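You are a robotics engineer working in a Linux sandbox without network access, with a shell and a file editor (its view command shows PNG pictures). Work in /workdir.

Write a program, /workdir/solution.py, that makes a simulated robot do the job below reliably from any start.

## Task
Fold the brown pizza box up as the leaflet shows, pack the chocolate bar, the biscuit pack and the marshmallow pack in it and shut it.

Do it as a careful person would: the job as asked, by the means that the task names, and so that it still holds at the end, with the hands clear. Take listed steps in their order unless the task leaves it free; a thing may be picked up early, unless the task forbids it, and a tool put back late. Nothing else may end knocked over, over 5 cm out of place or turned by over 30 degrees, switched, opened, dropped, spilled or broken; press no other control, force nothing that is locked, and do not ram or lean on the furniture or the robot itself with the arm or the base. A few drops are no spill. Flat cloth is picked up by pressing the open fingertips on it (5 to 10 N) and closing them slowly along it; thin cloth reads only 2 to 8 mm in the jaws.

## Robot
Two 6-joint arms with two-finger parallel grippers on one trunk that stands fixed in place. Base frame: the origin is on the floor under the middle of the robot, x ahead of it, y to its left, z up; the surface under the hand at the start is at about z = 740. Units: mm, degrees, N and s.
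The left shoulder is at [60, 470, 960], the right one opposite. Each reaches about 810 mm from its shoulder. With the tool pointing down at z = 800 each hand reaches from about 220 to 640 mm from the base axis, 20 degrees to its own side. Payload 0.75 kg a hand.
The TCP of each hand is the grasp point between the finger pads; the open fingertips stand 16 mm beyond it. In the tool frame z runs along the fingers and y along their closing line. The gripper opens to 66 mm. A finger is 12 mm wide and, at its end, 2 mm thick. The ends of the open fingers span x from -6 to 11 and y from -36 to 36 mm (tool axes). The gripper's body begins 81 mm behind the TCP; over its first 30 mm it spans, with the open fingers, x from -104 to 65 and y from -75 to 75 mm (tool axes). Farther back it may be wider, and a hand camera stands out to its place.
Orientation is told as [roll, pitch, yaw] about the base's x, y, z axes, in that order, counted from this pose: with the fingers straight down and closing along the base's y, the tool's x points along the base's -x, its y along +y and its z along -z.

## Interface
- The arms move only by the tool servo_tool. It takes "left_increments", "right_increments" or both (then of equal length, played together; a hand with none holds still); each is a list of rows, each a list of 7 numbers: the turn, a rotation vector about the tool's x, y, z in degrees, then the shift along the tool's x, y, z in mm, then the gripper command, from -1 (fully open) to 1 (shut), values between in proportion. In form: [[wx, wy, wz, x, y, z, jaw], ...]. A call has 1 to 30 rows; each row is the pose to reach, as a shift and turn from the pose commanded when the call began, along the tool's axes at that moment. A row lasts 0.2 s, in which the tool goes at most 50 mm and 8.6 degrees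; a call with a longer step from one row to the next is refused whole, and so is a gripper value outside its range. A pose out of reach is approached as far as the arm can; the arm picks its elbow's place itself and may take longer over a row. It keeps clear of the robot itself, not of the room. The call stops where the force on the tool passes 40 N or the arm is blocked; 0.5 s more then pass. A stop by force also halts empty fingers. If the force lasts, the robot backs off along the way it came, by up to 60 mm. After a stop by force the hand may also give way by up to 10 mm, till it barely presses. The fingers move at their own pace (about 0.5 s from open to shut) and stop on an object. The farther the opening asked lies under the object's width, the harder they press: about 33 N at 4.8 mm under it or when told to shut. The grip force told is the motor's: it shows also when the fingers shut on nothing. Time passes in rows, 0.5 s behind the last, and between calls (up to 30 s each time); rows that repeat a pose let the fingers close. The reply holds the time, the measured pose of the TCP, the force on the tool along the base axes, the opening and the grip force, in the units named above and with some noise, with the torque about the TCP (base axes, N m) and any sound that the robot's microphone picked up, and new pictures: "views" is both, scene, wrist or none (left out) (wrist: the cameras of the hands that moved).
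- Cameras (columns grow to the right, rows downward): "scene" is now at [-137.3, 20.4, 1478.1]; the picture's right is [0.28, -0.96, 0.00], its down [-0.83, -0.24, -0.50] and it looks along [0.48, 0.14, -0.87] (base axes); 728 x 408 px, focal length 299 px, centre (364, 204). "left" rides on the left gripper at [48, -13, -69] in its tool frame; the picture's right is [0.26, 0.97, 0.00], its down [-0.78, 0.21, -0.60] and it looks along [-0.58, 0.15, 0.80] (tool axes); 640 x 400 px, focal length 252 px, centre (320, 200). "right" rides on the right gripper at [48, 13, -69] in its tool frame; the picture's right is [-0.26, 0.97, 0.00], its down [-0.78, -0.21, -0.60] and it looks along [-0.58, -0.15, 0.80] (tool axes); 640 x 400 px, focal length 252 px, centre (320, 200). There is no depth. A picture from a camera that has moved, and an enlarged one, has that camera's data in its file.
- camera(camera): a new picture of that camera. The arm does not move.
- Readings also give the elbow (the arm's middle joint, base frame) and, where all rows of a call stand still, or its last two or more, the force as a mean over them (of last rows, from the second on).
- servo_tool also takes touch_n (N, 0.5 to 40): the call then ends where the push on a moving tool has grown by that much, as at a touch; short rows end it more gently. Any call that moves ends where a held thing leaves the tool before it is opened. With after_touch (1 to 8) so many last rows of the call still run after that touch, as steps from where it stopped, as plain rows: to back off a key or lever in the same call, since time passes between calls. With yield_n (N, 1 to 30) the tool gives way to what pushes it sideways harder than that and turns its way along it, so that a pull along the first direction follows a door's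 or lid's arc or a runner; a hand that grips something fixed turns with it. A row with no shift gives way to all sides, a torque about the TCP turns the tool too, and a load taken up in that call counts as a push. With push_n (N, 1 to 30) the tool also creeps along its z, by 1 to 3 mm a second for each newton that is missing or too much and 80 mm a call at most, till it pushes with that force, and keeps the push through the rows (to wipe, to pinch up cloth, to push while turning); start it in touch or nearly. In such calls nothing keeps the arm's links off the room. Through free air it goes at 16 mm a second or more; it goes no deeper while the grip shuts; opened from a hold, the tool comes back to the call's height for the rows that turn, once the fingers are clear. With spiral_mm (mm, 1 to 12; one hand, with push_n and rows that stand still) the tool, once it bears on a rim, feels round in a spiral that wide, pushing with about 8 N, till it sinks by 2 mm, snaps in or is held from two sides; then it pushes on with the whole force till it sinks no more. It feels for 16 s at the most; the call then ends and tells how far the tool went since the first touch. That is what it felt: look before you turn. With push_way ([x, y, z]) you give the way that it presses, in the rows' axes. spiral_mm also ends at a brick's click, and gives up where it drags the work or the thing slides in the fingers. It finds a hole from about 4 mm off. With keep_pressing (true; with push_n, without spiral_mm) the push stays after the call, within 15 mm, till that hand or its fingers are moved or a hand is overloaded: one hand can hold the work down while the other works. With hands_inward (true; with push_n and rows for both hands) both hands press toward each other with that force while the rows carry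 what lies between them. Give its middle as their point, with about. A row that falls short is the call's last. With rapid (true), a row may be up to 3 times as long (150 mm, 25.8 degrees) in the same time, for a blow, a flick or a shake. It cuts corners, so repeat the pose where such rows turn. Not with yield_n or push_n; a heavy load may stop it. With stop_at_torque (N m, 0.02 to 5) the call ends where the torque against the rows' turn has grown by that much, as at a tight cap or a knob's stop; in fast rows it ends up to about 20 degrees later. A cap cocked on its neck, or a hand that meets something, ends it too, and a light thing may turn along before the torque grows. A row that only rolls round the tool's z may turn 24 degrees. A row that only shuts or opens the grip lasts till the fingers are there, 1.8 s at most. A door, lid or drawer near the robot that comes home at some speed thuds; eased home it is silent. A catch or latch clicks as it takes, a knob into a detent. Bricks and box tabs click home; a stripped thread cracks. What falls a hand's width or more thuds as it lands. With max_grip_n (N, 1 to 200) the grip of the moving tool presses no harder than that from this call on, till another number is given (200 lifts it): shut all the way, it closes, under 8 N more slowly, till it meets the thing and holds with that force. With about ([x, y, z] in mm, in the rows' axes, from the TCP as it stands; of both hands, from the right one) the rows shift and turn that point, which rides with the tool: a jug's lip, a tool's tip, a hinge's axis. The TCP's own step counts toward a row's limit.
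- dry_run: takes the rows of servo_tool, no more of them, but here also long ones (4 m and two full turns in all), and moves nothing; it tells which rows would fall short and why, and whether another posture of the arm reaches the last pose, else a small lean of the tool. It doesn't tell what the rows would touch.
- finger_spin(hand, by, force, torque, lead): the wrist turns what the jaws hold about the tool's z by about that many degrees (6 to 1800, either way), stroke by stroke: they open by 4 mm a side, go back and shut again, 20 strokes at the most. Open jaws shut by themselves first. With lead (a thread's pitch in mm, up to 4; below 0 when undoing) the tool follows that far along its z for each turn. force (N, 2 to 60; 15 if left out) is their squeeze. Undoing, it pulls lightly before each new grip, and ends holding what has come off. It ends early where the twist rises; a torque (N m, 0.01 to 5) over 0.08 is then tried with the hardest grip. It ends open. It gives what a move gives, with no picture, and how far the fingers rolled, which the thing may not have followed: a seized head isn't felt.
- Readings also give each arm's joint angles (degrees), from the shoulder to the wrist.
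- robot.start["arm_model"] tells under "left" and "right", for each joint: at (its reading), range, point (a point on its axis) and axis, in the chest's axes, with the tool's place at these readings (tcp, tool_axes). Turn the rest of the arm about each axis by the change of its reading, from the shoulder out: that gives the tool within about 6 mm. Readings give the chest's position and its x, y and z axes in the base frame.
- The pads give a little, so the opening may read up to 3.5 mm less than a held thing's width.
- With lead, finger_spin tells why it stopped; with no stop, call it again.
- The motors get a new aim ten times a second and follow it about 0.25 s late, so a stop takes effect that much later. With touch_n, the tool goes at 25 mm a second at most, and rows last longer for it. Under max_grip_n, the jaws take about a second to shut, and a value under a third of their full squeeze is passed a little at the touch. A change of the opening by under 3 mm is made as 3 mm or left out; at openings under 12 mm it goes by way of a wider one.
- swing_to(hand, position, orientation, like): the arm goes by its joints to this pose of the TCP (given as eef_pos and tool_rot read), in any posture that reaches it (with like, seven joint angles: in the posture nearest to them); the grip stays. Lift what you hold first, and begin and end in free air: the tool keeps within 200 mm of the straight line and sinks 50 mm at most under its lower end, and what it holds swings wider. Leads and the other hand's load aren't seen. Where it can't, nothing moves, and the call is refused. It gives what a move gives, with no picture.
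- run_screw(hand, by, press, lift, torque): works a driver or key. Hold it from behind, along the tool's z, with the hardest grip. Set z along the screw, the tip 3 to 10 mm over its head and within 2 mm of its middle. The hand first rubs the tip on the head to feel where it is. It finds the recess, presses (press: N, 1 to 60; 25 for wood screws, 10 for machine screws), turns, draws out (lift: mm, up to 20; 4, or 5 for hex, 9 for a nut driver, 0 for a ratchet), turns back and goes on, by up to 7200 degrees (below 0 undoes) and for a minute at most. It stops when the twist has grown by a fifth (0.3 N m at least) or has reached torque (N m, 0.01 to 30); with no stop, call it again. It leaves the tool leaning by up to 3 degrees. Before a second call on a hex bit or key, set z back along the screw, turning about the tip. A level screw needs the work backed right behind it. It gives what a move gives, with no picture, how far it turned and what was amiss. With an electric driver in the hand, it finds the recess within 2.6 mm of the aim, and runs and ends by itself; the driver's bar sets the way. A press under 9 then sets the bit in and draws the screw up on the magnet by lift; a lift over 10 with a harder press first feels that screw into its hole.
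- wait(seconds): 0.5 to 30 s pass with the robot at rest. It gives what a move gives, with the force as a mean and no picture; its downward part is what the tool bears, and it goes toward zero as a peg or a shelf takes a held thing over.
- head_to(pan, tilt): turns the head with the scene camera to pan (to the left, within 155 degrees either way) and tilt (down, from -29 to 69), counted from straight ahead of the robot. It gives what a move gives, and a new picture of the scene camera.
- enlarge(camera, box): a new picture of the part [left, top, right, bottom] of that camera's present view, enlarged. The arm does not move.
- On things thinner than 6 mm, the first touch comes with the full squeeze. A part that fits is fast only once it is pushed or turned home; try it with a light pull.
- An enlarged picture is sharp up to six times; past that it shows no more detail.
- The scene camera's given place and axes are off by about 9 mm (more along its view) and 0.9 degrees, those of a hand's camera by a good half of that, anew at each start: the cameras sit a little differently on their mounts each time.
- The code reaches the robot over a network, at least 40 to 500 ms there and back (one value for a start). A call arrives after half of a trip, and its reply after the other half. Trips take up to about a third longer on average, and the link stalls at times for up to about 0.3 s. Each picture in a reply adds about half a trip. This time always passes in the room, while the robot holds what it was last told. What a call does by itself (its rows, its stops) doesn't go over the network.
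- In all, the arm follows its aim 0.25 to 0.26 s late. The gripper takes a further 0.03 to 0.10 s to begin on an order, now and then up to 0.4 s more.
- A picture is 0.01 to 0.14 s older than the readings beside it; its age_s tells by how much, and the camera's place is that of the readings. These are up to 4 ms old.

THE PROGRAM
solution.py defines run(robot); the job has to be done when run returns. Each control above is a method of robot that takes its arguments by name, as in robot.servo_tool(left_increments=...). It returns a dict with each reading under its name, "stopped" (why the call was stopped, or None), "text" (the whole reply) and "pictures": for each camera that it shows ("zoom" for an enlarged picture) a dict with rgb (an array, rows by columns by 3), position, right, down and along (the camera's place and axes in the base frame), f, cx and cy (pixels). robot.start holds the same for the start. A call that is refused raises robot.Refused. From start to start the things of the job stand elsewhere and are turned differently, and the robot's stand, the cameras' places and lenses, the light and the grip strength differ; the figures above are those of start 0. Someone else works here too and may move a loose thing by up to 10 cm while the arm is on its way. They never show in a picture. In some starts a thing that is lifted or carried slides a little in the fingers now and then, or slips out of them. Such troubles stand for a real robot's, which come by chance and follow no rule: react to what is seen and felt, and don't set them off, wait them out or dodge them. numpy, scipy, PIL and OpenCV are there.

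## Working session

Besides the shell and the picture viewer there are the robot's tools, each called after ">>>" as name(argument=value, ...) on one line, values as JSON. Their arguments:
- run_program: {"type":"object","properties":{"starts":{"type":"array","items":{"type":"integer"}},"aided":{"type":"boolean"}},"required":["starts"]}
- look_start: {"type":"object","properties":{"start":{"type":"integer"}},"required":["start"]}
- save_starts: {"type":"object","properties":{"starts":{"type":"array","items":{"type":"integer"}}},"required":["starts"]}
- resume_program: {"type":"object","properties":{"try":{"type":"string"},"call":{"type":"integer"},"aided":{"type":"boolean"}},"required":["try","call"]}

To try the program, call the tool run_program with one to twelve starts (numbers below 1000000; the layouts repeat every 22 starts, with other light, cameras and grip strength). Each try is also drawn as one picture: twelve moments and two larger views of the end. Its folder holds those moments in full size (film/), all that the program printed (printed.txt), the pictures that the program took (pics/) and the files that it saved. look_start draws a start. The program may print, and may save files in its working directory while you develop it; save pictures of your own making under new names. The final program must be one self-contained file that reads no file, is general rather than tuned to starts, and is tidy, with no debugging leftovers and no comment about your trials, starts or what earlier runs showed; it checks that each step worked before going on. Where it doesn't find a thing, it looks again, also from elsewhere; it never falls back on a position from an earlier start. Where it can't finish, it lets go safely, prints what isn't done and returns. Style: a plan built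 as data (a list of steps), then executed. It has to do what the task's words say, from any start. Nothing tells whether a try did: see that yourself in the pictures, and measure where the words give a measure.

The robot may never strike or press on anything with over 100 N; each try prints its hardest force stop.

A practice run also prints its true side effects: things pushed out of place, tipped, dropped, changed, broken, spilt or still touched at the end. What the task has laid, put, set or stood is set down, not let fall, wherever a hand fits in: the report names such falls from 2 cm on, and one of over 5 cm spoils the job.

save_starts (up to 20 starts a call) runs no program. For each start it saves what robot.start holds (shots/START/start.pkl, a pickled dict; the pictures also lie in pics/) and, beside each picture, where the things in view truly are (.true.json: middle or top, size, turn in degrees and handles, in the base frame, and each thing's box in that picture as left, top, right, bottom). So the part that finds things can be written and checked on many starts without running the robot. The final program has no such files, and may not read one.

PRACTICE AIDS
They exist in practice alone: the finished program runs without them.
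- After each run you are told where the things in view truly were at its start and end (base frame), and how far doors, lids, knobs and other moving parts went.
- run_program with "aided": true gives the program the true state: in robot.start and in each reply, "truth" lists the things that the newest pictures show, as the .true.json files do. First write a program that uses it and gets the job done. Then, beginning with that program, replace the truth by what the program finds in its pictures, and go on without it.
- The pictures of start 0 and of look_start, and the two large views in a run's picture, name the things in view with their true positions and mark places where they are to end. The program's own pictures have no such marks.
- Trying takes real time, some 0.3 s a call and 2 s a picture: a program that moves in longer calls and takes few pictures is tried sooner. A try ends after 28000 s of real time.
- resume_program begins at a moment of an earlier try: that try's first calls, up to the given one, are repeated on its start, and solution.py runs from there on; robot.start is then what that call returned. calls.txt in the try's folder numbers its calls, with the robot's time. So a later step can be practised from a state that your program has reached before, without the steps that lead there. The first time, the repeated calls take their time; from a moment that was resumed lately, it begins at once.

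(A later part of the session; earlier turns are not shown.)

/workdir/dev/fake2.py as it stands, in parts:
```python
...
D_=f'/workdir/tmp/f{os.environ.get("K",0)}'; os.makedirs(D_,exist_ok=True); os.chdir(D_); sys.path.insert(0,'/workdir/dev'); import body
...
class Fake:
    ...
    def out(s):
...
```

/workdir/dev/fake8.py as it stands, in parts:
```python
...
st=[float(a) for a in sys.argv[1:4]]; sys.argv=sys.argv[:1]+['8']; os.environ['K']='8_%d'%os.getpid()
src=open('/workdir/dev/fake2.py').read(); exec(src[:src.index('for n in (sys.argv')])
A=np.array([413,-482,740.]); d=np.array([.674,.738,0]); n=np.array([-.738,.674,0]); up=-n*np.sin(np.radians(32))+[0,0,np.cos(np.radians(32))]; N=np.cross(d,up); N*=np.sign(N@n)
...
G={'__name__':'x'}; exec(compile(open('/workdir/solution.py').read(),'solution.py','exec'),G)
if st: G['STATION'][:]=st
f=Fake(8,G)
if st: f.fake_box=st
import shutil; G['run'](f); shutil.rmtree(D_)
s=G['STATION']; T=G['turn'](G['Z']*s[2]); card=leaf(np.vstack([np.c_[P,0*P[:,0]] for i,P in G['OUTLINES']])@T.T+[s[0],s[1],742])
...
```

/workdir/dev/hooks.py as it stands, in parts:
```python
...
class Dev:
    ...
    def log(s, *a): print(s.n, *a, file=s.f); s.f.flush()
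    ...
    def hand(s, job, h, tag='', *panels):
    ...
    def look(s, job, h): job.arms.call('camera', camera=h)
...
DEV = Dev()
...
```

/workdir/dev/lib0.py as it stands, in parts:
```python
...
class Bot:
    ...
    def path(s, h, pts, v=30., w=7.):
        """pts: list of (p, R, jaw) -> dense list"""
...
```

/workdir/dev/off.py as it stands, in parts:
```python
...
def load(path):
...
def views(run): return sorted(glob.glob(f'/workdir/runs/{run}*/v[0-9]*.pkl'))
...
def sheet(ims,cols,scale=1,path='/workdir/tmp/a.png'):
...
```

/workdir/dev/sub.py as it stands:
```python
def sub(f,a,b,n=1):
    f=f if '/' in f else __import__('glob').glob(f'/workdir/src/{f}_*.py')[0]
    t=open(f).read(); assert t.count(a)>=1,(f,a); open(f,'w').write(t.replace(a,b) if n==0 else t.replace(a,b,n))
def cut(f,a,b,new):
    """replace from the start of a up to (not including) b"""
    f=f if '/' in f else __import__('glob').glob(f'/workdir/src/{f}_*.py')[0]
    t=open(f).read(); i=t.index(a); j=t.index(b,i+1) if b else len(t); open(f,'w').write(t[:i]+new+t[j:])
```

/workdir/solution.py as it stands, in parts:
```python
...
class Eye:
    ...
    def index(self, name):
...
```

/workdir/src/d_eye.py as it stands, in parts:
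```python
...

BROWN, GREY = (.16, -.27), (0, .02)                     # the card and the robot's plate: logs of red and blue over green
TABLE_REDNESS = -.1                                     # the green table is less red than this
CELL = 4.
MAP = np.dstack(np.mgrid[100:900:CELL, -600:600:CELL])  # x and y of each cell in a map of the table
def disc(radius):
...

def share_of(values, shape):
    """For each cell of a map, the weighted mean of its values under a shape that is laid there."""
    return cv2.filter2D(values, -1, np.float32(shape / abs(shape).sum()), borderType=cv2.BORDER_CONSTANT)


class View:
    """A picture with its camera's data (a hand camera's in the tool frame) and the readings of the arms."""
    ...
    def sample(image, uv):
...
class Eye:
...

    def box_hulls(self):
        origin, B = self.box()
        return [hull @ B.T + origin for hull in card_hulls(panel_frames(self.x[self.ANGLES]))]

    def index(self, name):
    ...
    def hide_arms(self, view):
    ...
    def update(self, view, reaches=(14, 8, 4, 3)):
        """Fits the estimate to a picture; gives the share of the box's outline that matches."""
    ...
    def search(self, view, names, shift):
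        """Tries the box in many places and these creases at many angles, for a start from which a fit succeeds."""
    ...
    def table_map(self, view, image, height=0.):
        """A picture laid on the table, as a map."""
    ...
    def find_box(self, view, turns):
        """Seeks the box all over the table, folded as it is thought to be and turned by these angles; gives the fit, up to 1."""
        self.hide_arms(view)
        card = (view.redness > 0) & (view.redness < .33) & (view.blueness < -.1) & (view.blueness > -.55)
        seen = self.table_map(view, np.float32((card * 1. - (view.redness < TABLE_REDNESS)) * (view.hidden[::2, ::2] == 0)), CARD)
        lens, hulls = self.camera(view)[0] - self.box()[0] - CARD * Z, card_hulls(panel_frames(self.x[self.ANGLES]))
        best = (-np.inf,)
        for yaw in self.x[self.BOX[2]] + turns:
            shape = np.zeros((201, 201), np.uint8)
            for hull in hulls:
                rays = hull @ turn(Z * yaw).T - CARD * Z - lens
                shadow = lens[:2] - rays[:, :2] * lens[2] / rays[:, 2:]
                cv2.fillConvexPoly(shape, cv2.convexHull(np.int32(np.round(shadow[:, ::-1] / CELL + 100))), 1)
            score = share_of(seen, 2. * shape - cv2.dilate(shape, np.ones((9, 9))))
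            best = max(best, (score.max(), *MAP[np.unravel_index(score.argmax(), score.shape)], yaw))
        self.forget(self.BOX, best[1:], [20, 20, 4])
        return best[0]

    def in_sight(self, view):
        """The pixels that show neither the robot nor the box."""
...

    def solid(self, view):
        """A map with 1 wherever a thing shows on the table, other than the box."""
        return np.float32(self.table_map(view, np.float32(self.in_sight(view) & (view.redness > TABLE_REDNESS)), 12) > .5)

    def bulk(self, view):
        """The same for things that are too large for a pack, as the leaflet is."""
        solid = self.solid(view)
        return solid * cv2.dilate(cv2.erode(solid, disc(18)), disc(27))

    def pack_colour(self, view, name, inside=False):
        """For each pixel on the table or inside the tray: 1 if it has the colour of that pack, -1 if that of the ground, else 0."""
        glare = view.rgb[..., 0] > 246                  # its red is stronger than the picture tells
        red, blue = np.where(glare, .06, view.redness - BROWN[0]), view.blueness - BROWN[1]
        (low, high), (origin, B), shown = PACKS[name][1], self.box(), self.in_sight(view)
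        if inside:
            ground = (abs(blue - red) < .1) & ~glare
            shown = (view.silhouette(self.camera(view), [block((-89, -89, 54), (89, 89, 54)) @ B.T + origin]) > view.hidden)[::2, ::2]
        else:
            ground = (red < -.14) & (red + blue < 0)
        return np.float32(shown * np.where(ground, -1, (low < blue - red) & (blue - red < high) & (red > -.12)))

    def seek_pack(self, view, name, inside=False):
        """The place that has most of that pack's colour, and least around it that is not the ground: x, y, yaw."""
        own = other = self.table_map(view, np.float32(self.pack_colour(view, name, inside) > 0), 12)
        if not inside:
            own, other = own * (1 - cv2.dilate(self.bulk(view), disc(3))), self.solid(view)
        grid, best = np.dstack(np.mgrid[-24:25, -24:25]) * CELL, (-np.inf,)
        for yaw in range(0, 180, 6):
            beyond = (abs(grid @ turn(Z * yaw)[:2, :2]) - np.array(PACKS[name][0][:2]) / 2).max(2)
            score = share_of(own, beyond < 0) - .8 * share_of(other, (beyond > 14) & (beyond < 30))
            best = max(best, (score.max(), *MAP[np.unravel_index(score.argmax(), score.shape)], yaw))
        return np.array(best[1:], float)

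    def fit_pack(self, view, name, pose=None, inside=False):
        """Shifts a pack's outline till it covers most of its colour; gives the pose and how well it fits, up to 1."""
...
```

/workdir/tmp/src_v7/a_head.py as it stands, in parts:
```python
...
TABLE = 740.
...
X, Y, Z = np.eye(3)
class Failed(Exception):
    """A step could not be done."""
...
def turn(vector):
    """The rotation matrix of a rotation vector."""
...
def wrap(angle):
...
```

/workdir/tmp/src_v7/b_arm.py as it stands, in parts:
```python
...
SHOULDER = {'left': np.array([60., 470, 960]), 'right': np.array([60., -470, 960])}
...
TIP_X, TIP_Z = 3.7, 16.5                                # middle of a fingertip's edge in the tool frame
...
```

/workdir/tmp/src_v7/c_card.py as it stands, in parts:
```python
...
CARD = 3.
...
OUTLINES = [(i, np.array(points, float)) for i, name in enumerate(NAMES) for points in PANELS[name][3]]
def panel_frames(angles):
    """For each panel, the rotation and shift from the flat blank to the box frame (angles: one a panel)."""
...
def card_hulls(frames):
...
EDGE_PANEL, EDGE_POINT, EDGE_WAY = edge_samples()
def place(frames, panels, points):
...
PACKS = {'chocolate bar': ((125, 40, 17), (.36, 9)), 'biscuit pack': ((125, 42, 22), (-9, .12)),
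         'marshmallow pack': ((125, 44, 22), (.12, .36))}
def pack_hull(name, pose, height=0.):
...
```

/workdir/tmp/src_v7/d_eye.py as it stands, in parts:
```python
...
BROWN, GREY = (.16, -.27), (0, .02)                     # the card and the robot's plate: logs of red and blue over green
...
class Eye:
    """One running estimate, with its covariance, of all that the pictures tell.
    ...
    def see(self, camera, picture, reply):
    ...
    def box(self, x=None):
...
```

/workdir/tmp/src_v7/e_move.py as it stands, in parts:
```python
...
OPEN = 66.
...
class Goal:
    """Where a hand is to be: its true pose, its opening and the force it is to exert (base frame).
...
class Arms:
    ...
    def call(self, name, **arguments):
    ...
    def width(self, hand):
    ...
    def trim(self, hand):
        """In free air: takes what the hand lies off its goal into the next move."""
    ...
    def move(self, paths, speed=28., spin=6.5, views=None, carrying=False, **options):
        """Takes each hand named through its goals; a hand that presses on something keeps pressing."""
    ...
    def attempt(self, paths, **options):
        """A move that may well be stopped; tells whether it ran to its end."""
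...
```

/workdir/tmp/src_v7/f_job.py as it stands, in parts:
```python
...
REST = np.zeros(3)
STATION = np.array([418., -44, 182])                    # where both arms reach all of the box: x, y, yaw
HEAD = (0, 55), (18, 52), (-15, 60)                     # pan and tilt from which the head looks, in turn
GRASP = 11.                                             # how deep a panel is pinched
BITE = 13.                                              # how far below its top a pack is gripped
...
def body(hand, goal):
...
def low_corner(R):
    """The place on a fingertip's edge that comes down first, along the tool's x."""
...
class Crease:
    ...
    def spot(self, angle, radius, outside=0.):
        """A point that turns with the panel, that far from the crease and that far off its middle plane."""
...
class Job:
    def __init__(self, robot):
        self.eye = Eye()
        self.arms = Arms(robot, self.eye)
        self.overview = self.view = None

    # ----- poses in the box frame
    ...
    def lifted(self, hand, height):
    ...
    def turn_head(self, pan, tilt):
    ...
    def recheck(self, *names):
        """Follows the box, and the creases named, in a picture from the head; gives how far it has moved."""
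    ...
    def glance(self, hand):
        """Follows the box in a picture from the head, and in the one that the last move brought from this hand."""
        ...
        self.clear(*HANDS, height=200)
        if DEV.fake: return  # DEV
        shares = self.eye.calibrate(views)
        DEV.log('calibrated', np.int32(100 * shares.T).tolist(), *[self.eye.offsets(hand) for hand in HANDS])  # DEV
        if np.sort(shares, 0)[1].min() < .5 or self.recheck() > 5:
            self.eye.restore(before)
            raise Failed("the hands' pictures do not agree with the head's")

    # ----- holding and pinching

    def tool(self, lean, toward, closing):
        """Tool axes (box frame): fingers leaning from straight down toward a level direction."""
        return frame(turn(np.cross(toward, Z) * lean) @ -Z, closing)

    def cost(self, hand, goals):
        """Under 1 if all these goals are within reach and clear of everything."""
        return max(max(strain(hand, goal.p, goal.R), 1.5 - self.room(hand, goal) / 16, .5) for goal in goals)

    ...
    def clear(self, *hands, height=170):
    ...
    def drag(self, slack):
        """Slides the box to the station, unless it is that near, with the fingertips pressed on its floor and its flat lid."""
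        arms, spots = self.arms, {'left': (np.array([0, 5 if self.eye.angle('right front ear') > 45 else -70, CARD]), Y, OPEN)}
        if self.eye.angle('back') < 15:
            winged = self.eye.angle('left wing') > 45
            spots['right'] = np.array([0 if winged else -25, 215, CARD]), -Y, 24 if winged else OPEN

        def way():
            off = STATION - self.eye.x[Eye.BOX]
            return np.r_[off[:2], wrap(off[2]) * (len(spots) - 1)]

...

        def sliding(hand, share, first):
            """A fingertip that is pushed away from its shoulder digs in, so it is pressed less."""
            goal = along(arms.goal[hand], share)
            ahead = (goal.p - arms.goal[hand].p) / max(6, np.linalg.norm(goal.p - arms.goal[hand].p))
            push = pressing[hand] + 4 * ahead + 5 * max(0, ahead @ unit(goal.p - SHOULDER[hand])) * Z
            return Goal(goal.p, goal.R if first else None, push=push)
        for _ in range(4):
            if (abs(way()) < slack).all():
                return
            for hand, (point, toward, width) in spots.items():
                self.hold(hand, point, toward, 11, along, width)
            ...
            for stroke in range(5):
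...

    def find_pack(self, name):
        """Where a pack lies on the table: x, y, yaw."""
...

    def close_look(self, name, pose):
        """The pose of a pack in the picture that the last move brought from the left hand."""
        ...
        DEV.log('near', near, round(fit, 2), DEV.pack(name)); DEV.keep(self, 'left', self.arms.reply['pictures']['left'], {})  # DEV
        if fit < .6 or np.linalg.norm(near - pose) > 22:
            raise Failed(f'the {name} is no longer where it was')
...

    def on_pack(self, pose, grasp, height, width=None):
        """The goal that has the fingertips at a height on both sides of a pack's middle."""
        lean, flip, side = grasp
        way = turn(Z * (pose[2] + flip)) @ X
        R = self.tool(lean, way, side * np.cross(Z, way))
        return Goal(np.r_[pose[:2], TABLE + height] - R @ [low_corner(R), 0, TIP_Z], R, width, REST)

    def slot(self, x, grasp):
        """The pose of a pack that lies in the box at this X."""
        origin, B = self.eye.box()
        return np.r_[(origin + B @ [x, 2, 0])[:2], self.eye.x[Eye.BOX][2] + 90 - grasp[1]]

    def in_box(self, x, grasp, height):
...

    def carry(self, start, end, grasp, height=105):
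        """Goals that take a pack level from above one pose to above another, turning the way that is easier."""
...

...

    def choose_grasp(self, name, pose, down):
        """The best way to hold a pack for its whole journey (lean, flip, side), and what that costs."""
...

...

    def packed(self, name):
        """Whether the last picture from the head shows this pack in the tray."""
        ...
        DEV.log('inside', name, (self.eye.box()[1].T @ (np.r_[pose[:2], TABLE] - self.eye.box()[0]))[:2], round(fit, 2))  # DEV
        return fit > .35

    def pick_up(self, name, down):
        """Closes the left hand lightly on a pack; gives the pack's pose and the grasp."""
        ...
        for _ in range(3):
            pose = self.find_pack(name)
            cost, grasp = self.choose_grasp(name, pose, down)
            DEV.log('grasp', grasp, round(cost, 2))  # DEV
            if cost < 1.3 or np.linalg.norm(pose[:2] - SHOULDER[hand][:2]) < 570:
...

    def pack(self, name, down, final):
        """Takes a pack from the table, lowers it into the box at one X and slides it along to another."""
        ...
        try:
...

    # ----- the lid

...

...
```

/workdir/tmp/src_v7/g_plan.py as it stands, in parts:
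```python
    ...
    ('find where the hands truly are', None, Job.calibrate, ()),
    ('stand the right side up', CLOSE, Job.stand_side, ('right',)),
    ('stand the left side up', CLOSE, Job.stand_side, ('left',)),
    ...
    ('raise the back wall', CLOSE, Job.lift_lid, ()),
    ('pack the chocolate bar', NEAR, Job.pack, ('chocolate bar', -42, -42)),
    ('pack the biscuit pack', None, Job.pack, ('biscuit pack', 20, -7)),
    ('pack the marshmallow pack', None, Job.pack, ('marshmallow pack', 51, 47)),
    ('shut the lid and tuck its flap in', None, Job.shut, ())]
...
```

```bash
cd /workdir && cat > tmp/t.py <<'E'
import sys; sys.path.insert(0,'/workdir/dev')
from off import *
ims=[]
for s in (30,52):
    d,e,v=load(views(f'090_start{s}')[-3]); e.hide_arms(v)
    im=np.uint8(np.clip(v.smooth,0,255)); im[~e.in_sight(v)]//=2
    m=e.table_map(v,im); m[e.bulk(v)>0,2]=255; m=cv2.resize(m,None,fx=2.5,fy=2.5)
    for st,c in (((418,-44,182),(255,0,0)),((418,-15,176),(255,255,0))):
        for i,P in OUTLINES:
            Q=P@turn(Z*st[2])[:2,:2].T+st[:2]; cv2.polylines(m,[np.int32((Q[:,::-1]-[-600,100])/4*2.5)],True,c)
    ims.append(m[::-1,::-1])
    if s==30: ims.append(v.rgb)
sheet(ims[:2],2)
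E
python3 tmp/t.py; cat dev/fake2.py; cat tmp/cb.py
```

```text
"""kinematics-only stand-in: python3 dev/fake2.py START..  (reach, step size, clearance, python errors of solution.py)"""
import sys,os,pickle,json,numpy as np
D_=f'/workdir/tmp/f{os.environ.get("K",0)}'; os.makedirs(D_,exist_ok=True); os.chdir(D_); sys.path.insert(0,'/workdir/dev'); import body
from scipy.spatial.transform import Rotation as Rot
from scipy.spatial import cKDTree
class Fake:
    class Refused(Exception): pass
    def __init__(s,n,G):
        s.worst={}; s.G=G; s.start=pickle.load(open(f'/workdir/shots/{n}/start.pkl','rb')); d={}
        for c in ['scene','left','right']:
            for x in json.load(open(f'/workdir/shots/{n}/pics/000_{c}.true.json'))['things']: d[x['name']]=x
        s.things=d; b=d['brown pizza box']; s.fake_box=eval(os.environ['BOX']) if 'BOX' in os.environ else [*b['centre'][:2],b['yaw']%360]
        s.st=dict(s.start,left_grasp_force=10,right_grasp_force=10); s.n=0; s.w={'left':66,'right':66}; s.P={h:G['read_pose'](s.st,h) for h in s.w}; s.rows=0; s.pics=0; s.msgs=[]
    def resume(s,job):
        for h in s.w: s.P[h]=job.arms.sent[h]=(job.arms.goal[h].p,job.arms.goal[h].R); s.w[h]=job.arms.goal[h].width
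        job.eye.x[:30]=0
    def chk(s,h,p,R):
        G=s.G; q=G['joints_of'](h,p,R); D=np.linalg.norm(p-199.8*R[:,2]-G['SHOULDER'][h]); bad=[]
        k=getattr(G['DEV'],'step',0); m=max((min(603-D,(70-q[1]-78.8)*3),h[0]+'f'),(q[4]*2,h[0]+'p'),((175-abs(q[3]))/2,h[0]+'r'),((175-abs(q[5]))/2,h[0]+'6'),key=lambda v:-v[0]); s.worst[k]=min(s.worst.get(k,(999,)),m)
        if D>592: bad.append(f'far{D:.0f}')
        if q[4]<8 or q[4]>125: bad.append('pitch')
        if q[1]+78.8>67: bad.append(f'sh{q[1]+78.8:.0f}')
        if abs(q[3])>170 or abs(q[5])>172: bad.append(f'roll{q[3]:.0f},{q[4]:.0f},{q[5]:.0f}')
        p0,R0=s.P[h]
        if np.linalg.norm(p-p0)>49.5 or np.linalg.norm(G['turn_of'](R@R0.T))>8.55: bad.append('STEP')
        o=G['OTHER'][h]; A=body.cloud(h,p,R,s.w[h])
        if np.linalg.norm(p-s.P[o][0])<400:
            d=body.clearance(A,body.cloud(o,*s.P[o],s.w[o]))
            if d<15: bad.append(f'hands{d:.0f}'); os.environ.get('V') and print(s.n,h,round(d),p.round(),R[:,0].round(1),s.P[o][0].round(),s.P[o][1][:,0].round(1))
        if A[0][:,2].min()<745: bad.append(f'table{A[0][:,2].min():.0f}')
        Q=np.vstack(A); s.worst[k]=min(s.worst[k],(np.maximum(Q[:,0]-170,Q[:,2]-880).min(),h[0]+'P'))
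        if ((Q[:,0]<178)&(Q[:,2]<895)).any(): bad.append('plate')
        s.P[h]=(p,R); s.st[h+'_eef_pos']=list(p); s.st[h+'_tool_rot']=list(Rot.from_matrix(R@G['DOWN']).as_euler('xyz',degrees=True)); s.st[h+'_grip_width']=s.w[h]
        return f'{s.n}{h[0]}:{",".join(bad)}' if bad else None
    def out(s):
        r=dict(s.st); r['pictures']=dict(s.start['pictures']); r['pictures']['zoom']=r['pictures']['scene']; return r
    def servo_tool(s,**k):
        s.n+=1; s.n=s.G['DEV'].n+1; P=dict(s.P); ms={}; s.pics+=bool(k.get('views'))
        n=len(k.get('left_increments') or k['right_increments']); s.rows+=n
        for i in range(n):
            for h in ('left','right'):
                if h+'_increments' in k:
                    r=k[h+'_increments'][i]; p,R=P[h]; s.w[h]=max(2,33*(1-r[6])); m=s.chk(h,p+R@r[3:6],R@Rot.from_rotvec(np.radians(r[:3])).as_matrix())
                    if m: ms.setdefault(h,[]).append(m)
        for m in ms.values(): s.msgs.append(m[len(m)//2])
        return s.out()
    def __getattr__(s,name):
        def f(**k): s.n+=1; s.pics+=1; return s.out()
        return f
for n in (sys.argv[1:] if sys.argv[1]!='all' else range(22)):
    G={'__name__':'x'}; exec(compile(open('/workdir/solution.py').read(),'solution.py','exec'),G)
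    f=Fake(int(n),G); G['run'](f); os.environ.get('W') and (print(' '.join(f'{k}:{v[0]:.0f}{v[1]}' for k,v in f.worst.items() if v[0]<25)) or sys.exit()); print('start',n,'calls',f.n,'pics',f.pics,'s',f.rows//5,' '.join(f.msgs[:14]),len(f.msgs) or '')
import sys; sys.path.insert(0,'/workdir/dev')
from off import *
class Rb: start=pickle.load(open('/workdir/shots/8/start.pkl','rb'))
for st in ([418,-44,182],[418,-15,176],[410,-35,179]):
    j=Job(Rb); j.eye.x[Eye.BOX]=st
    for n in ('front','rim','inner','right side','left side','right front ear','left front ear','right back ear','left back ear'): j.eye.x[j.eye.index(n)]=90
    j.arms.goal['left']=j.at(np.array([0,25,3.]),j.tool(30,Y,X))
    crease=Crease('flap',(0,331),Y,41.7); along=np.cross(Z,crease.out)
    poses=[(crease.spot(0, 25), 0), (crease.spot(38, 25), 38), (crease.spot(55, 30), -35),(np.array([0, 40, 260]), 0),(np.array([0,265,197]),-4),(crease.spot(0,25)+150*Z,0)]
    print(st); rows=[]
    for lean in range(-45,46,5):
        for s in (1,-1):
            R=j.tool(lean,along,s*crease.out); G_=[j.at(p,crease.turned(r)@R) for p,r in poses]
            rows.append((.3*(1+R[2,2])+j.cost('right',G_[:4]),lean,s,[round(strain('right',g.p,g.R),1) for g in G_],[int(j.room('right',g)) for g in G_],[np.int32(joints_of('right',g.p,g.R)[3:]).tolist() for g in G_]))
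    for r in sorted(rows)[:4]: print('  %.2f'%r[0],*r[1:])
```

View /workdir/tmp/a.png

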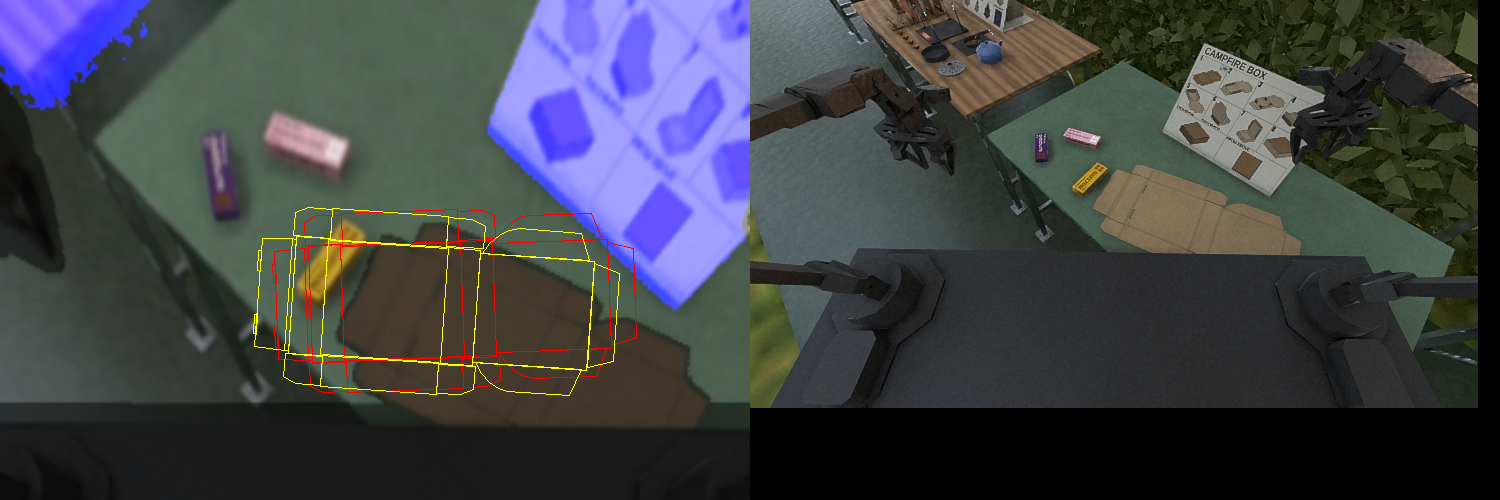

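```bash
cd /workdir && cat dev/all.py dev/run.py && cat > tmp/e.py <<'E'
import sys; sys.path.insert(0,'/workdir/dev')
from sub import *
# --- eye
cut('d','    def solid(','    def pack_colour(','''    def solid(self, view, height=0.):
        """A map with 1 wherever a thing shows on the table, other than the box."""
        return np.float32(self.table_map(view, np.float32(self.in_sight(view) & (view.redness > TABLE_REDNESS)), height) > .5)

    def bulk(self, view):
        """The same for things that are too large for a pack, as the leaflet is."""
        solid = self.solid(view)
        return solid * cv2.dilate(cv2.erode(solid, disc(18)), disc(27))

    def bare(self, view):
        """The same for the bare table; the floor beside it is darker, or less green."""
        green = np.float32(self.in_sight(view) & (np.hypot(view.redness - GREEN[0], view.blueness - GREEN[1]) < .08))
        green, light = self.table_map(view, green) > .5, self.table_map(view, np.log(view.green))
        around = green & (np.linalg.norm(MAP - self.x[self.BOX[:2]], axis=2) < 350)
        return np.float32(green & (abs(light - np.median(light[around])) < .28))

''')
sub('d','self.solid(view)\n        grid','self.solid(view, 12)\n        grid')
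sub('d','''BROWN, GREY = (.16, -.27), (0, .02)                     # the card and the robot's plate: logs of red and blue over green
TABLE_REDNESS = -.1                                     # the green table is less red than this
''','''BROWN, GREY, GREEN = (.16, -.27), (0, .02), (-.2, -.17)  # card, robot's plate and table: logs of red and blue over green
''')
sub('d','TABLE_REDNESS','GREEN[0] / 2',0)
sub('d','''def share_of(''','''def cells(points):
    """Where points lie on a map: column, row."""
    return (points[..., 1::-1] - MAP[0, 0, ::-1]) / CELL


def footprint(hulls):
    """A map with 1 under these convex pieces."""
    mask = np.zeros(MAP.shape[:2], np.uint8)
    for hull in hulls:
        cv2.fillConvexPoly(mask, cv2.convexHull(np.int32(np.round(cells(hull)))), 1)
    return mask


def share_of(''')
sub('d','''    def box_hulls(self):
        origin, B = self.box()
        return [hull @ B.T + origin for hull in card_hulls(panel_frames(self.x[self.ANGLES]))]
''','''    def box_hulls(self, pose=None):
        cx, cy, yaw = self.x[self.BOX] if pose is None else pose
        return [hull @ turn(Z * yaw).T + [cx, cy, TABLE] for hull in card_hulls(panel_frames(self.x[self.ANGLES]))]
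''')
# --- job
sub('f','''GRASP = 11. ''','''GAP = 18.                                               # how far the card is to keep from the leaflet
GRASP = 11. ''')
sub('f','''        self.overview = self.view = None
''','''        self.overview = self.view = self.crowded = None
''')
sub('f','''    # ----- holding and pinching
''','''    def crowding(self, poses):
        """For each pose of the box, by how much its card is too near the leaflet."""
        card = place(panel_frames(self.eye.x[Eye.ANGLES]), EDGE_PANEL, EDGE_POINT)
        return np.array([View.sample(self.crowded, cells(card @ turn(Z * yaw).T + [x, y, 0])[None]).max() for x, y, yaw in poses])

    def station(self):
        """Where the box is to be worked on: as near the best place as the leaflet allows."""
        shifts = np.mgrid[-12:13:4, -40:41:4, -8:9:2].reshape(3, -1).T
        return STATION + shifts[(((shifts / [10, 30, 6]) ** 2).sum(1) + self.crowding(STATION + shifts) / 2).argmin()]

    def make_room(self):
        """Notes where the leaflet stands, and lays aside the packs that are in the box's way to its station."""
        eye = self.eye
        for _ in range(len(PACKS) + 1):
            self.turn_head(*HEAD[0])
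            self.crowded = np.maximum(0, GAP + CELL / 2 - CELL * cv2.distanceTransform(np.uint8(1 - eye.bulk(self.overview)), cv2.DIST_L2, 0))
            station = self.station()
            way = np.r_[(station - eye.x[Eye.BOX])[:2], wrap(station[2] - eye.x[Eye.BOX][2])]
            taken = cv2.dilate(footprint(eye.box_hulls(station)), disc(5))
            taken |= footprint([hull for share in np.linspace(0, .8, 9) for hull in eye.box_hulls(station - share * way)])
            found = {name: eye.fit_pack(self.overview, name) for name in PACKS}
            DEV.log('room', station, self.crowding([STATION, station]), found)  # DEV
            names = [name for name, (pose, fit) in found.items() if fit > .45 and (footprint([pack_hull(name, pose)]) & taken).any()]
            if not names:
                return
            self.transfer(names[0], self.free_spot(eye.bare(self.overview) * (1 - cv2.dilate(taken, disc(3)))), [(0, 30), (0, 4), (0, -1.5)])
        raise Failed("the packs could not be got out of the box's way")

    def free_spot(self, free):
        """The place (box frame) on a map's free part that is handiest for a pack, which is to point at the left shoulder."""
        (origin, B), out = self.eye.box(), MAP - SHOULDER['left'][:2]
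        reach, bearing = np.linalg.norm(out, axis=2), np.degrees(np.arctan2(out[..., 1], out[..., 0]))
        cost = np.full(reach.shape, np.inf)
        for yaw in range(-80, 21, 10):
            fits = (share_of(free, beyond_box(yaw, (145, 90)) < 0) > .99) & (abs(bearing - yaw) <= 5)
            cost[fits] = abs(reach[fits] - 480)
        cell = np.unravel_index(cost.argmin(), cost.shape)
        DEV.log('spot', MAP[cell], bearing[cell], cost[cell])  # DEV
        if cost[cell] > 170:
            raise Failed('there is no free place for a pack')
        return np.r_[(B.T @ (np.r_[MAP[cell], TABLE] - origin))[:2], bearing[cell] - self.eye.x[Eye.BOX][2]]

    # ----- holding and pinching
''')
sub('d','''def cells(points):''','''def beyond_box(yaw, size):
    """For a patch of a map, how far each cell lies outside a turned rectangle in its middle."""
    return (abs(np.dstack(np.mgrid[-24:25, -24:25]) * CELL @ turn(Z * yaw)[:2, :2]) - np.array(size) / 2).max(2)


def cells(points):''')
sub('d','''        grid, best = np.dstack(np.mgrid[-24:25, -24:25]) * CELL, (-np.inf,)
        for yaw in range(0, 180, 6):
            beyond = (abs(grid @ turn(Z * yaw)[:2, :2]) - np.array(PACKS[name][0][:2]) / 2).max(2)
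''','''        best = (-np.inf,)
        for yaw in range(0, 180, 6):
            beyond = beyond_box(yaw, PACKS[name][0][:2])
''')
sub('f','''        """Slides the box to the station, unless it is that near, with the fingertips pressed on its floor and its flat lid."""
''','''        """Slides the box to its station, unless it is that near, with the fingertips pressed on its floor and its flat lid."""
        station = self.station()
''')
sub('f','off = STATION - self.eye.x[Eye.BOX]','off = station - self.eye.x[Eye.BOX]')
sub('f','''            if (abs(way()) < slack).all():
                return
''','''            if (abs(way()) < slack).all() and np.diff(self.crowding([station, self.eye.x[Eye.BOX]])) < GAP / 2:
                return
''')
cut('f','    def find_pack(','    def close_look(','''    def lookouts(self):
        """Pictures of the table from the head and then from the left hand, each turned in several ways."""
        for pan, tilt in HEAD:
            self.turn_head(pan, tilt)
            yield self.overview
        for veer in (-70, 0, 50):
            home = self.home('left')
            reply = self.arms.move({'left': [Goal(home.p, turn(Z * veer) @ home.R, OPEN), Goal()]}, views='wrist')
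            yield self.eye.see('left', reply['pictures']['left'], reply)

    def find_pack(self, name):
        """Where a pack lies on the table: x, y, yaw."""
        for view in self.lookouts():
            pose, fit = self.eye.fit_pack(view, name)
            DEV.log('pack', name, pose, round(fit, 2), DEV.pack(name))  # DEV
            if fit > .5:
                return pose
        raise Failed(f'the {name} is not to be seen')

''')
sub('f','np.linalg.norm(near - pose) > 22','np.linalg.norm(near - pose) > 30')
cut('f','    def on_pack(','    def carry(','''    def on_pack(self, pose, grasp, height, width=None):
        """The goal that has the fingertips at a height on both sides of a pack's middle; grasp is the lean along it and the side."""
        way = turn(Z * pose[2]) @ X
        R = self.tool(grasp[0], way, grasp[1] * np.cross(Z, way))
        return Goal(np.r_[pose[:2], TABLE + height] - R @ [low_corner(R), 0, TIP_Z], R, width, REST)

    def slot(self, spot, shift=0.):
        """The pose of a pack that lies at a spot of the box frame (X, Y, turn), shifted along X."""
        origin, B = self.eye.box()
        return np.r_[(origin + B @ [spot[0] + shift, spot[1], 0])[:2], self.eye.x[Eye.BOX][2] + spot[2]]

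''')
cut('f','    def choose_grasp(','    def packed(','''    def choose_grasp(self, name, pose, end):
        """The best way to hold a pack on its journey to another pose: the cost, the pack's pose counted from that end, the grasp."""
        low = PACKS[name][0][2] - BITE

        def cost(start, grasp):
            goals = [self.on_pack(start, grasp, low), *self.carry(start, end, grasp), self.on_pack(end, grasp, low + CARD)]
            return max(self.cost('left', goals), 2 + (TABLE - body('left', goals[0])[:, 2].min()) / 30) + grasp[0] / 150
        ways = product((pose, pose + 180 * Z), product(range(0, 46, 5), (1, -1)))
        return min(((cost(*way), *way) for way in ways), key=lambda choice: choice[0])

''')
sub('f','return fit > .35','return fit > .45')
sub('f','def pick_up(self, name, down):','def pick_up(self, name, end):')
sub('f','''            pose = self.find_pack(name)
            cost, grasp = self.choose_grasp(name, pose, down)
''','''            cost, pose, grasp = self.choose_grasp(name, self.find_pack(name), end)
''')
cut('f','    def pack(self','    # ----- the lid','''    def transfer(self, name, spot, path):
        """Takes a pack from the table to above a spot of the box frame, and lets it go at the end of a path: shifts along X, heights."""
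        arms, hand, (_, wide, tall) = self.arms, 'left', PACKS[name][0]
        (pose, grasp), low = self.pick_up(name, self.slot(spot)), tall - BITE
        try:
            arms.move({hand: self.carry(pose, self.slot(spot), grasp) + [Goal()]}, carrying=True, speed=22, views='wrist')
            arms.trim(hand)
            DEV.hand(self, hand, 'above')  # DEV
            self.eye.carried = [pack_hull(name, self.slot(spot), 105 - low)]
            self.glance(hand)
            arms.move({hand: [self.on_pack(self.slot(spot, shift), grasp, low + height) for shift, height in path] + [Goal(), Goal()]},
                      carrying=True, speed=10)
        except Failed:
            if abs(arms.width(hand) - wide) < 6:        # it is still held: back on the table with it
                arms.attempt({hand: [self.lifted(hand, 120), self.on_pack(pose, grasp, 105), self.on_pack(pose, grasp, low - 1.5), Goal()]}, speed=12)
            raise
        finally:
            self.eye.carried = []
        DEV.look(self, hand); DEV.hand(self, hand, 'down')  # DEV
        if DEV.fake: DEV.things[name].update(centre=np.r_[self.slot(spot)[:2], 750], yaw=self.slot(spot)[2])  # DEV
        arms.move({hand: [Goal(width=arms.width(hand) + 7), Goal(), Goal(), Goal(), self.lifted(hand, 90)]}, speed=14)
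        self.clear(hand, height=130)
        self.recheck()

    def pack(self, name, down, shift):
        """Lowers a pack into the box at an X where the fingers have room, and slides it along by so much."""
        if self.packed(name):
            return
        path = (0, 90), (0, 55), (0, 18), (max(shift, -4), 4), (max(shift, -4), 4), (shift, 3), (shift, -1.5)
        self.transfer(name, (down, 2, 90), np.array(path) + [0, CARD])
        DEV.packed(name)  # DEV
        if not self.packed(name):
            raise Failed(f'the {name} is not to be seen in the box')

''')
sub('g',"('chocolate bar', -42, -42)","('chocolate bar', -42, 0)")
sub('g',"('biscuit pack', 20, -7)","('biscuit pack', 20, -27)")
sub('g',"('marshmallow pack', 51, 47)","('marshmallow pack', 51, -4)")
sub('g',"""    ('stand the right side up'""","""    ('make room for the box', None, Job.make_room, ()),
    ('stand the right side up'""")
# --- fakes
sub('/workdir/dev/fake2.py',"""for n in (sys.argv[1:]""","""def patch(G,n):
    G['Eye'].fit_pack=lambda e,v,name,pose=None,inside=False:(G['DEV'].pack(name),1)
    if n%22==8:
        import glob,cv2
        d=pickle.load(open(sorted(glob.glob('/workdir/runs/090_start%s/v[0-9]*.pkl'%os.environ.get('O',30)))[-3],'rb')); d['picture']['rgb']=cv2.imdecode(d['picture']['rgb'],-1)
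        def th(job,pan,tilt):
            job.arms.call('head_to',pan=pan,tilt=tilt); job.eye.x[:6]=d['eye']['x'][:6]; job.eye.gains=d['eye']['gains']; job.overview=job.eye.see('scene',d['picture'],d['reply'])
        G['Job'].turn_head=th
for n in (sys.argv[1:]""")
sub('/workdir/dev/fake2.py',"f=Fake(int(n),G); G","f=Fake(int(n),G); patch(G,int(n)); G")
sub('/workdir/dev/fake8.py',"f=Fake(8,G)\n","f=Fake(8,G); patch(G,8)\n")
sub('/workdir/dev/fake8.py',"G['run'](f); shutil","G['run'](f); print(''.join(l for l in open('log.txt') if re.search('room|spot|grasp|base|dragged box|TROUBLE|style',l))); shutil")
E
python3 tmp/e.py && python3 build.py dev/all.py && python3 dev/fake8.py 2>&1 | cut -c1-330
```

```text
def run(robot):
    DEV.fake = robot.fake_box if type(robot).__name__ == 'Fake' else False; DEV.n = -1; DEV.called(robot.start)
    job = Job(robot); first = 0
    if DEV.fake: DEV.things = robot.things
    if RESUME:
        first = RESUME[0] + 1; DEV.load(job, RESUME[1]); DEV.fake and type(robot).resume(robot, job); job.overview = job.view = job.eye.see('scene', job.arms.call('camera', camera='scene')['pictures']['scene'], job.arms.reply)
    try:
        for k, step in list(enumerate(PLAN))[first:]:
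            DEV.step = k; DEV.log('==', k, step[0], 't', job.arms.reply['time_s'])
            if not perform(robot, job, *step): DEV.log('GAVE UP'); break
            DEV.state(job, f'ck{k}'); DEV.save(job, k)
    except Exception:
        DEV.trouble(job); print('EXC', traceback.format_exc().strip().split('\n')[-1][:80])
    DEV.log('END t', job.arms.reply['time_s'])
8 == 2 make room for the box t 0.0
9 room [414. -20. 178.] [20.   0.4] {'chocolate bar': (array([ 606.,  248., -171.]), 1), 'biscuit pack': (array([466.,  71., -35.]), 1), 'marshmallow pack': (array([ 650.,  111., -110.]), 1)}
9 spot [652. 332.] -13.12178354133349 127.87169698876426
10 grasp (20, 1) 0.66
22 room [414. -20. 178.] [20.   0.4] {'chocolate bar': (array([ 606.,  248., -171.]), 1), 'biscuit pack': (array([652. , 332. , -13.1]), 1), 'marshmallow pack': (array([ 650.,  111., -110.]), 1)}
34 dragged box [414. -20. 178.] 0 [353.0, -161.0, 741.0] 155.0 0 
37 base [ 0.  -0.3 -0.9] [ 0.  -0.9  0.3]
99 base [ 0.  -0.3 -1. ] [ 0.   1.  -0.3]
161 style [ 0.   2.6 -9.7] 0 [0.5, 0.5, 0.5, 0.5, 0.5]
177 style [ 0.   5.7 -8.2] 20 [np.float64(0.6), 0.5, 0.5, 0.5, np.float64(0.5)]
193 style [ 0.  -2.6 -9.7] 0 [np.float64(0.6), np.float64(0.6), np.float64(0.5), 0.5, 0.5]
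209 style [ 0.  -3.4 -9.4] -20 [0.5, 0.5, 0.5, 0.5, 0.5]
323 base [ 0.   0.3 -1. ] [-0.   1.   0.3]
385 base [ 0.  0. -1.] [-0.  1.  0.]
447 base [ 0.  -0.8 -0.6] [ 0.  -0.6  0.8] [0.5, 0.5, np.float64(1.2)]
463 dragged box [418. -44. 178.] 0 [353.0, -161.0, 741.0] 155.0 0 front 90~1/nan rim 90~1/nan inner 90~1/nan back 30~16/nan flap 56~8/nan rs 90~1/nan rfe 90~1/nan rbe 87~6/nan rw 97~3/nan ls 90~1/nan lfe 90~1/nan lbe 87~6/nan lw 97~3/nan
464 grasp (25, 1) 1.39
470 grasp (25, 1) 1.39
482 grasp (20, 1) 0.95
495 grasp (25, -1) 2.69
501 grasp (20, -1) 1.03
516 style (50, 1) [ 30.   0. 130.]

[] card -19 | reach 1:16r6 3:10rP 4:12rf 10:17rP 11:-2r6 12:19l6 13:19l6 14:3rf 15:2lf 16:12lf 17:11lp 18:18r6 | leaf 9.5:5edge@228 12:15r@326 | 308r:pitch,roll23,2,-176 310r:pitch 313r:roll175,21,29 315r:roll-177,19,22 317r:pitch 318r:pitch 451r:far600,pitch 452r:far600,pitch
```

```bash
cd /workdir && cat > tmp/e.py <<'E'
import sys; sys.path.insert(0,'/workdir/dev')
from sub import *
sub('f','''        station = self.station()
        arms, spots''','''        station = self.station()
        if (station != STATION).any(): DEV.log('station', station, self.eye.x[Eye.BOX], self.crowding([station, self.eye.x[Eye.BOX]]))  # DEV
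        arms, spots''')
sub('/workdir/dev/fake8.py',"'room|spot|grasp|base|dragged box|TROUBLE|style'","os.environ.get('G','station|spot|base|TROUBLE')")
E
python3 tmp/e.py && python3 build.py dev/all.py && for o in 30 52 74; do O=$o G='station|spot' python3 dev/fake8.py 2>&1 | cut -c1-330 | uniq -f1; done; sed -i 's/\[418,-15,176\],\[410,-35,179\]/[414,-20,178],[418,-15,176]/' tmp/cb.py; python3 tmp/cb.py
```

```text
9 spot [652. 332.] -13.12178354133349 127.87169698876426
22 station [414. -20. 178.] [ 353. -161.  155.] [0.4 0. ]
96 station [414. -20. 178.] [414. -20. 178.] [0.4 0.4]
320 station [414. -20. 178.] [414. -20. 178.] [0. 0.]
382 station [418. -28. 178.] [414. -20. 178.] [0. 0.]

[] card -19 | reach 1:16r6 3:10rP 4:12rf 10:17rP 11:-2r6 12:19l6 13:19l6 14:3rf 15:2lf 16:12lf 17:11lp 18:18r6 | leaf 9.5:5edge@228 12:15r@326 | 308r:pitch,roll23,2,-176 310r:pitch 313r:roll175,21,29 315r:roll-177,19,22 317r:pitch 318r:pitch 451r:far600,pitch 452r:far600,pitch
9 spot [648. 328.] -13.576784355157994 124.90329805680506
22 station [414. -16. 178.] [ 353. -161.  155.] [0. 0.]
96 station [414. -16. 178.] [414. -16. 178.] [0. 0.]
320 station [414. -20. 178.] [414. -16. 178.] [0. 0.]
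382 station [414. -24. 180.] [414. -16. 178.] [0. 0.]

[] card -19 | reach 1:16r6 3:10rP 4:9rf 10:17rP 11:-1r6 12:20l6 13:20l6 14:-1rf 15:2lf 16:12lf 17:11lp 18:18r6 | leaf 9.5:2edge@228 12:18r@326 | 100r:far594 308r:pitch 310r:pitch 313r:roll176,21,28 315r:roll-175,19,21 317r:pitch 318r:pitch 451r:far604,pitch
9 spot [648. 332.] -13.207928462779106 123.97682074728664
22 station [414. -16. 178.] [ 353. -161.  155.] [0.1 0. ]
96 station [414. -16. 178.] [414. -16. 178.] [0.1 0.1]
320 station [414. -16. 178.] [414. -16. 178.] [0. 0.]
382 station [418. -28. 178.] [414. -16. 178.] [0. 0.]

[] card -19 | reach 1:16r6 3:10rP 4:9rf 10:17rP 11:-1r6 12:20l6 13:20l6 14:-1rf 15:2lf 16:12lf 17:11lp 18:18r6 | leaf 9.5:2edge@228 12:18r@326 | 100r:far594 308r:pitch 310r:pitch 313r:roll176,21,28 315r:roll-175,19,21 317r:pitch 318r:pitch 451r:far604,pitch
[418, -44, 182]
  0.76 10 -1 [np.float64(0.7), np.float64(-0.1), np.float64(0.1), np.float64(0.8), np.float64(-0.5), np.float64(-0.2)] [57, 35, 71, 71, 154, 186] [[-3, 24, 12], [-47, 56, 59], [58, 43, -54], [-7, 89, 46], [0, 59, 21], [-2, 50, 10]]
  0.92 5 -1 [np.float64(0.5), np.float64(-0.1), np.float64(-0.1), np.float64(0.9), np.float64(-0.7), np.float64(-0.4)] [66, 39, 77, 73, 155, 189] [[-1, 31, 10], [-41, 60, 55], [51, 47, -48], [-3, 95, 45], [2, 65, 19], [0, 57, 9]]
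  1.02 15 -1 [np.float64(1.0), np.float64(-0.2), np.float64(0.2), np.float64(0.6), np.float64(-0.3), np.float64(0.0)] [49, 31, 65, 68, 153, 186] [[-8, 16, 18], [-53, 53, 66], [67, 39, -63], [-11, 83, 49], [-2, 53, 23], [-3, 44, 12]]
  1.05 0 -1 [np.float64(0.3), np.float64(-0.0), np.float64(-0.3), np.float64(1.0), np.float64(-0.9), np.float64(-0.6)] [77, 43, 83, 75, 155, 196] [[0, 37, 8], [-37, 64, 51], [45, 52, -43], [0, 101, 44], [3, 70, 18], [0, 62, 8]]
[414, -20, 178]
  0.90 35 1 [np.float64(0.8), np.float64(0.4), np.float64(0.8), np.float64(0.1), np.float64(0.3), np.float64(0.8)] [38, 15, 61, 56, 143, 153] [[-140, 23, -15], [-76, 51, -79], [137, 41, 58], [-32, 70, -109], [-34, 35, -114], [-40, 22, -120]]
  0.96 10 1 [np.float64(1.0), np.float64(0.1), np.float64(0.3), np.float64(0.9), np.float64(0.8), np.float64(1.1)] [70, 46, 76, 70, 154, 186] [[-8, 21, -152], [-42, 59, -114], [69, 37, 120], [-8, 93, -126], [-1, 58, -148], [-4, 49, -158]]
  0.98 10 -1 [np.float64(0.8), np.float64(-0.1), np.float64(0.3), np.float64(1.0), np.float64(-0.5), np.float64(-0.2)] [57, 35, 71, 71, 154, 186] [[-8, 22, 26], [-42, 60, 64], [68, 37, -58], [-8, 94, 52], [-1, 59, 31], [-4, 50, 21]]
  1.05 40 1 [np.float64(0.9), np.float64(0.7), np.float64(1.0), np.float64(-0.1), np.float64(0.4), np.float64(0.9)] [29, 10, 56, 52, 141, 144] [[-145, 31, -8], [-84, 52, -70], [148, 47, 50], [-38, 67, -104], [-46, 32, -102], [-60, 20, -99]]
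[418, -15, 176]
  0.96 35 1 [np.float64(0.7), np.float64(0.4), np.float64(0.9), np.float64(0.2), np.float64(0.3), np.float64(0.7)] [38, 15, 61, 56, 143, 153] [[-134, 24, -16], [-73, 52, -79], [144, 42, 55], [-33, 72, -108], [-36, 37, -109], [-43, 25, -113]]
  1.02 10 1 [np.float64(0.9), np.float64(0.1), np.float64(0.3), np.float64(1.0), np.float64(0.8), np.float64(1.0)] [70, 46, 76, 70, 154, 186] [[-10, 21, -147], [-40, 61, -113], [73, 35, 118], [-8, 95, -124], [-2, 58, -144], [-5, 49, -154]]
  1.05 30 1 [np.float64(1.0), np.float64(0.1), np.float64(0.7), np.float64(0.4), np.float64(0.2), np.float64(0.6)] [47, 20, 66, 59, 146, 161] [[-123, 16, -30], [-65, 53, -87], [131, 36, 66], [-27, 75, -113], [-26, 40, -119], [-30, 28, -127]]
  1.06 15 -1 [np.float64(1.1), np.float64(-0.2), np.float64(0.4), np.float64(0.9), np.float64(-0.3), np.float64(0.0)] [49, 31, 65, 68, 153, 186] [[-22, 15, 45], [-45, 58, 71], [85, 33, -71], [-12, 90, 56], [-6, 53, 39], [-8, 44, 29]]
```

```bash
cd /workdir && cat > dev/fake9.py <<'E'
"""python3 dev/fake9.py N : the plan with the box at random places within its slack; worst joint margins for each step"""
import sys,os,re
N=int(sys.argv[1]); lay=int(sys.argv[2]) if len(sys.argv)>2 else 0; sys.argv=sys.argv[:1]+['0']; os.environ['K']='9_%d'%os.getpid()
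src=open('/workdir/dev/fake2.py').read(); exec(src[:src.index('for n in (sys.argv')])
chk=Fake.chk; W={}; rng=np.random.default_rng(1)
def chk2(s,h,p,R):
    m=chk(s,h,p,R); k=getattr(s.G['DEV'],'step',0); q=s.G['joints_of'](h,p,R); D=np.linalg.norm(p-199.8*R[:,2]-s.G['SHOULDER'][h])
    w=W.setdefault((k,h),{}); v=w.setdefault(s.run,[0,0,999,0]); w[s.run]=[max(v[0],D),max(v[1],abs(q[3])),min(v[2],q[4]),max(v[3],abs(q[5]))]
    return m
Fake.chk=chk2; boxes=[]
for run in range(N):
    G={'__name__':'x'}; exec(compile(open('/workdir/solution.py').read(),'solution.py','exec'),G)
    f=Fake(lay,G); patch(G,lay); f.run=run; off=np.array([(1,1,1),(1,1,-1),(-1,1,1),(-1,-1,1),(1,-1,-1),(-1,1,-1),(1,-1,1),(-1,-1,-1),(0,0,0)][run])*(9,13,3.2)*float(os.environ.get('S',1)); boxes.append(off)
    def drag(job,slack): job.eye.x[G['Eye'].BOX]=job.station()+off
    G['Job'].drag=drag; G['run'](f)
import shutil; shutil.rmtree(D_)
for (k,h),w in sorted(W.items()):
    A=np.array(list(w.values())); bad=(A[:,0]>596)|(A[:,1]>115)|(A[:,2]<9)|(A[:,3]>168)
    if bad.any(): print(k,G['PLAN'][k][0][:22],h,' '.join(f'{r}:{np.int32(a).tolist()}'.replace(' ','') for r,a in zip(np.array(list(w))[bad],A[bad])))
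E
(python3 dev/fake9.py 9 0 > tmp/o1.txt 2>&1 & S=.5 python3 dev/fake9.py 9 8 > tmp/o2.txt 2>&1; wait); cat tmp/o1.txt; echo; cat tmp/o2.txt
```

```text
4 stand the left side up right 0:[578,148,14,104] 1:[548,156,17,100] 2:[563,154,14,102] 3:[550,151,17,99] 6:[566,145,17,100]
10 roll the inner wall ov left 4:[598,50,26,59]
14 raise the back wall left 6:[598,24,45,141] 7:[596,27,47,135]
14 raise the back wall right 1:[596,73,43,154]

4 stand the left side up right 0:[551,159,16,101] 6:[545,157,17,99]
11 crease the back wall a right 0:[536,179,2,173] 1:[541,177,1,173] 2:[533,179,2,174] 4:[531,177,1,175] 5:[591,74,18,179] 8:[532,177,1,179]
14 raise the back wall right 0:[600,73,43,154] 1:[608,80,40,142] 2:[596,74,43,155] 5:[600,81,39,159]
15 pack the chocolate bar left 4:[604,26,25,55] 6:[600,26,25,55] 7:[598,26,25,55]
17 pack the marshmallow p left 0:[579,21,5,143] 1:[579,21,5,139] 2:[579,21,5,144] 3:[579,21,5,145] 4:[579,21,5,141] 5:[579,21,5,140] 6:[579,21,5,145] 7:[579,21,5,141] 8:[579,21,5,142]
```

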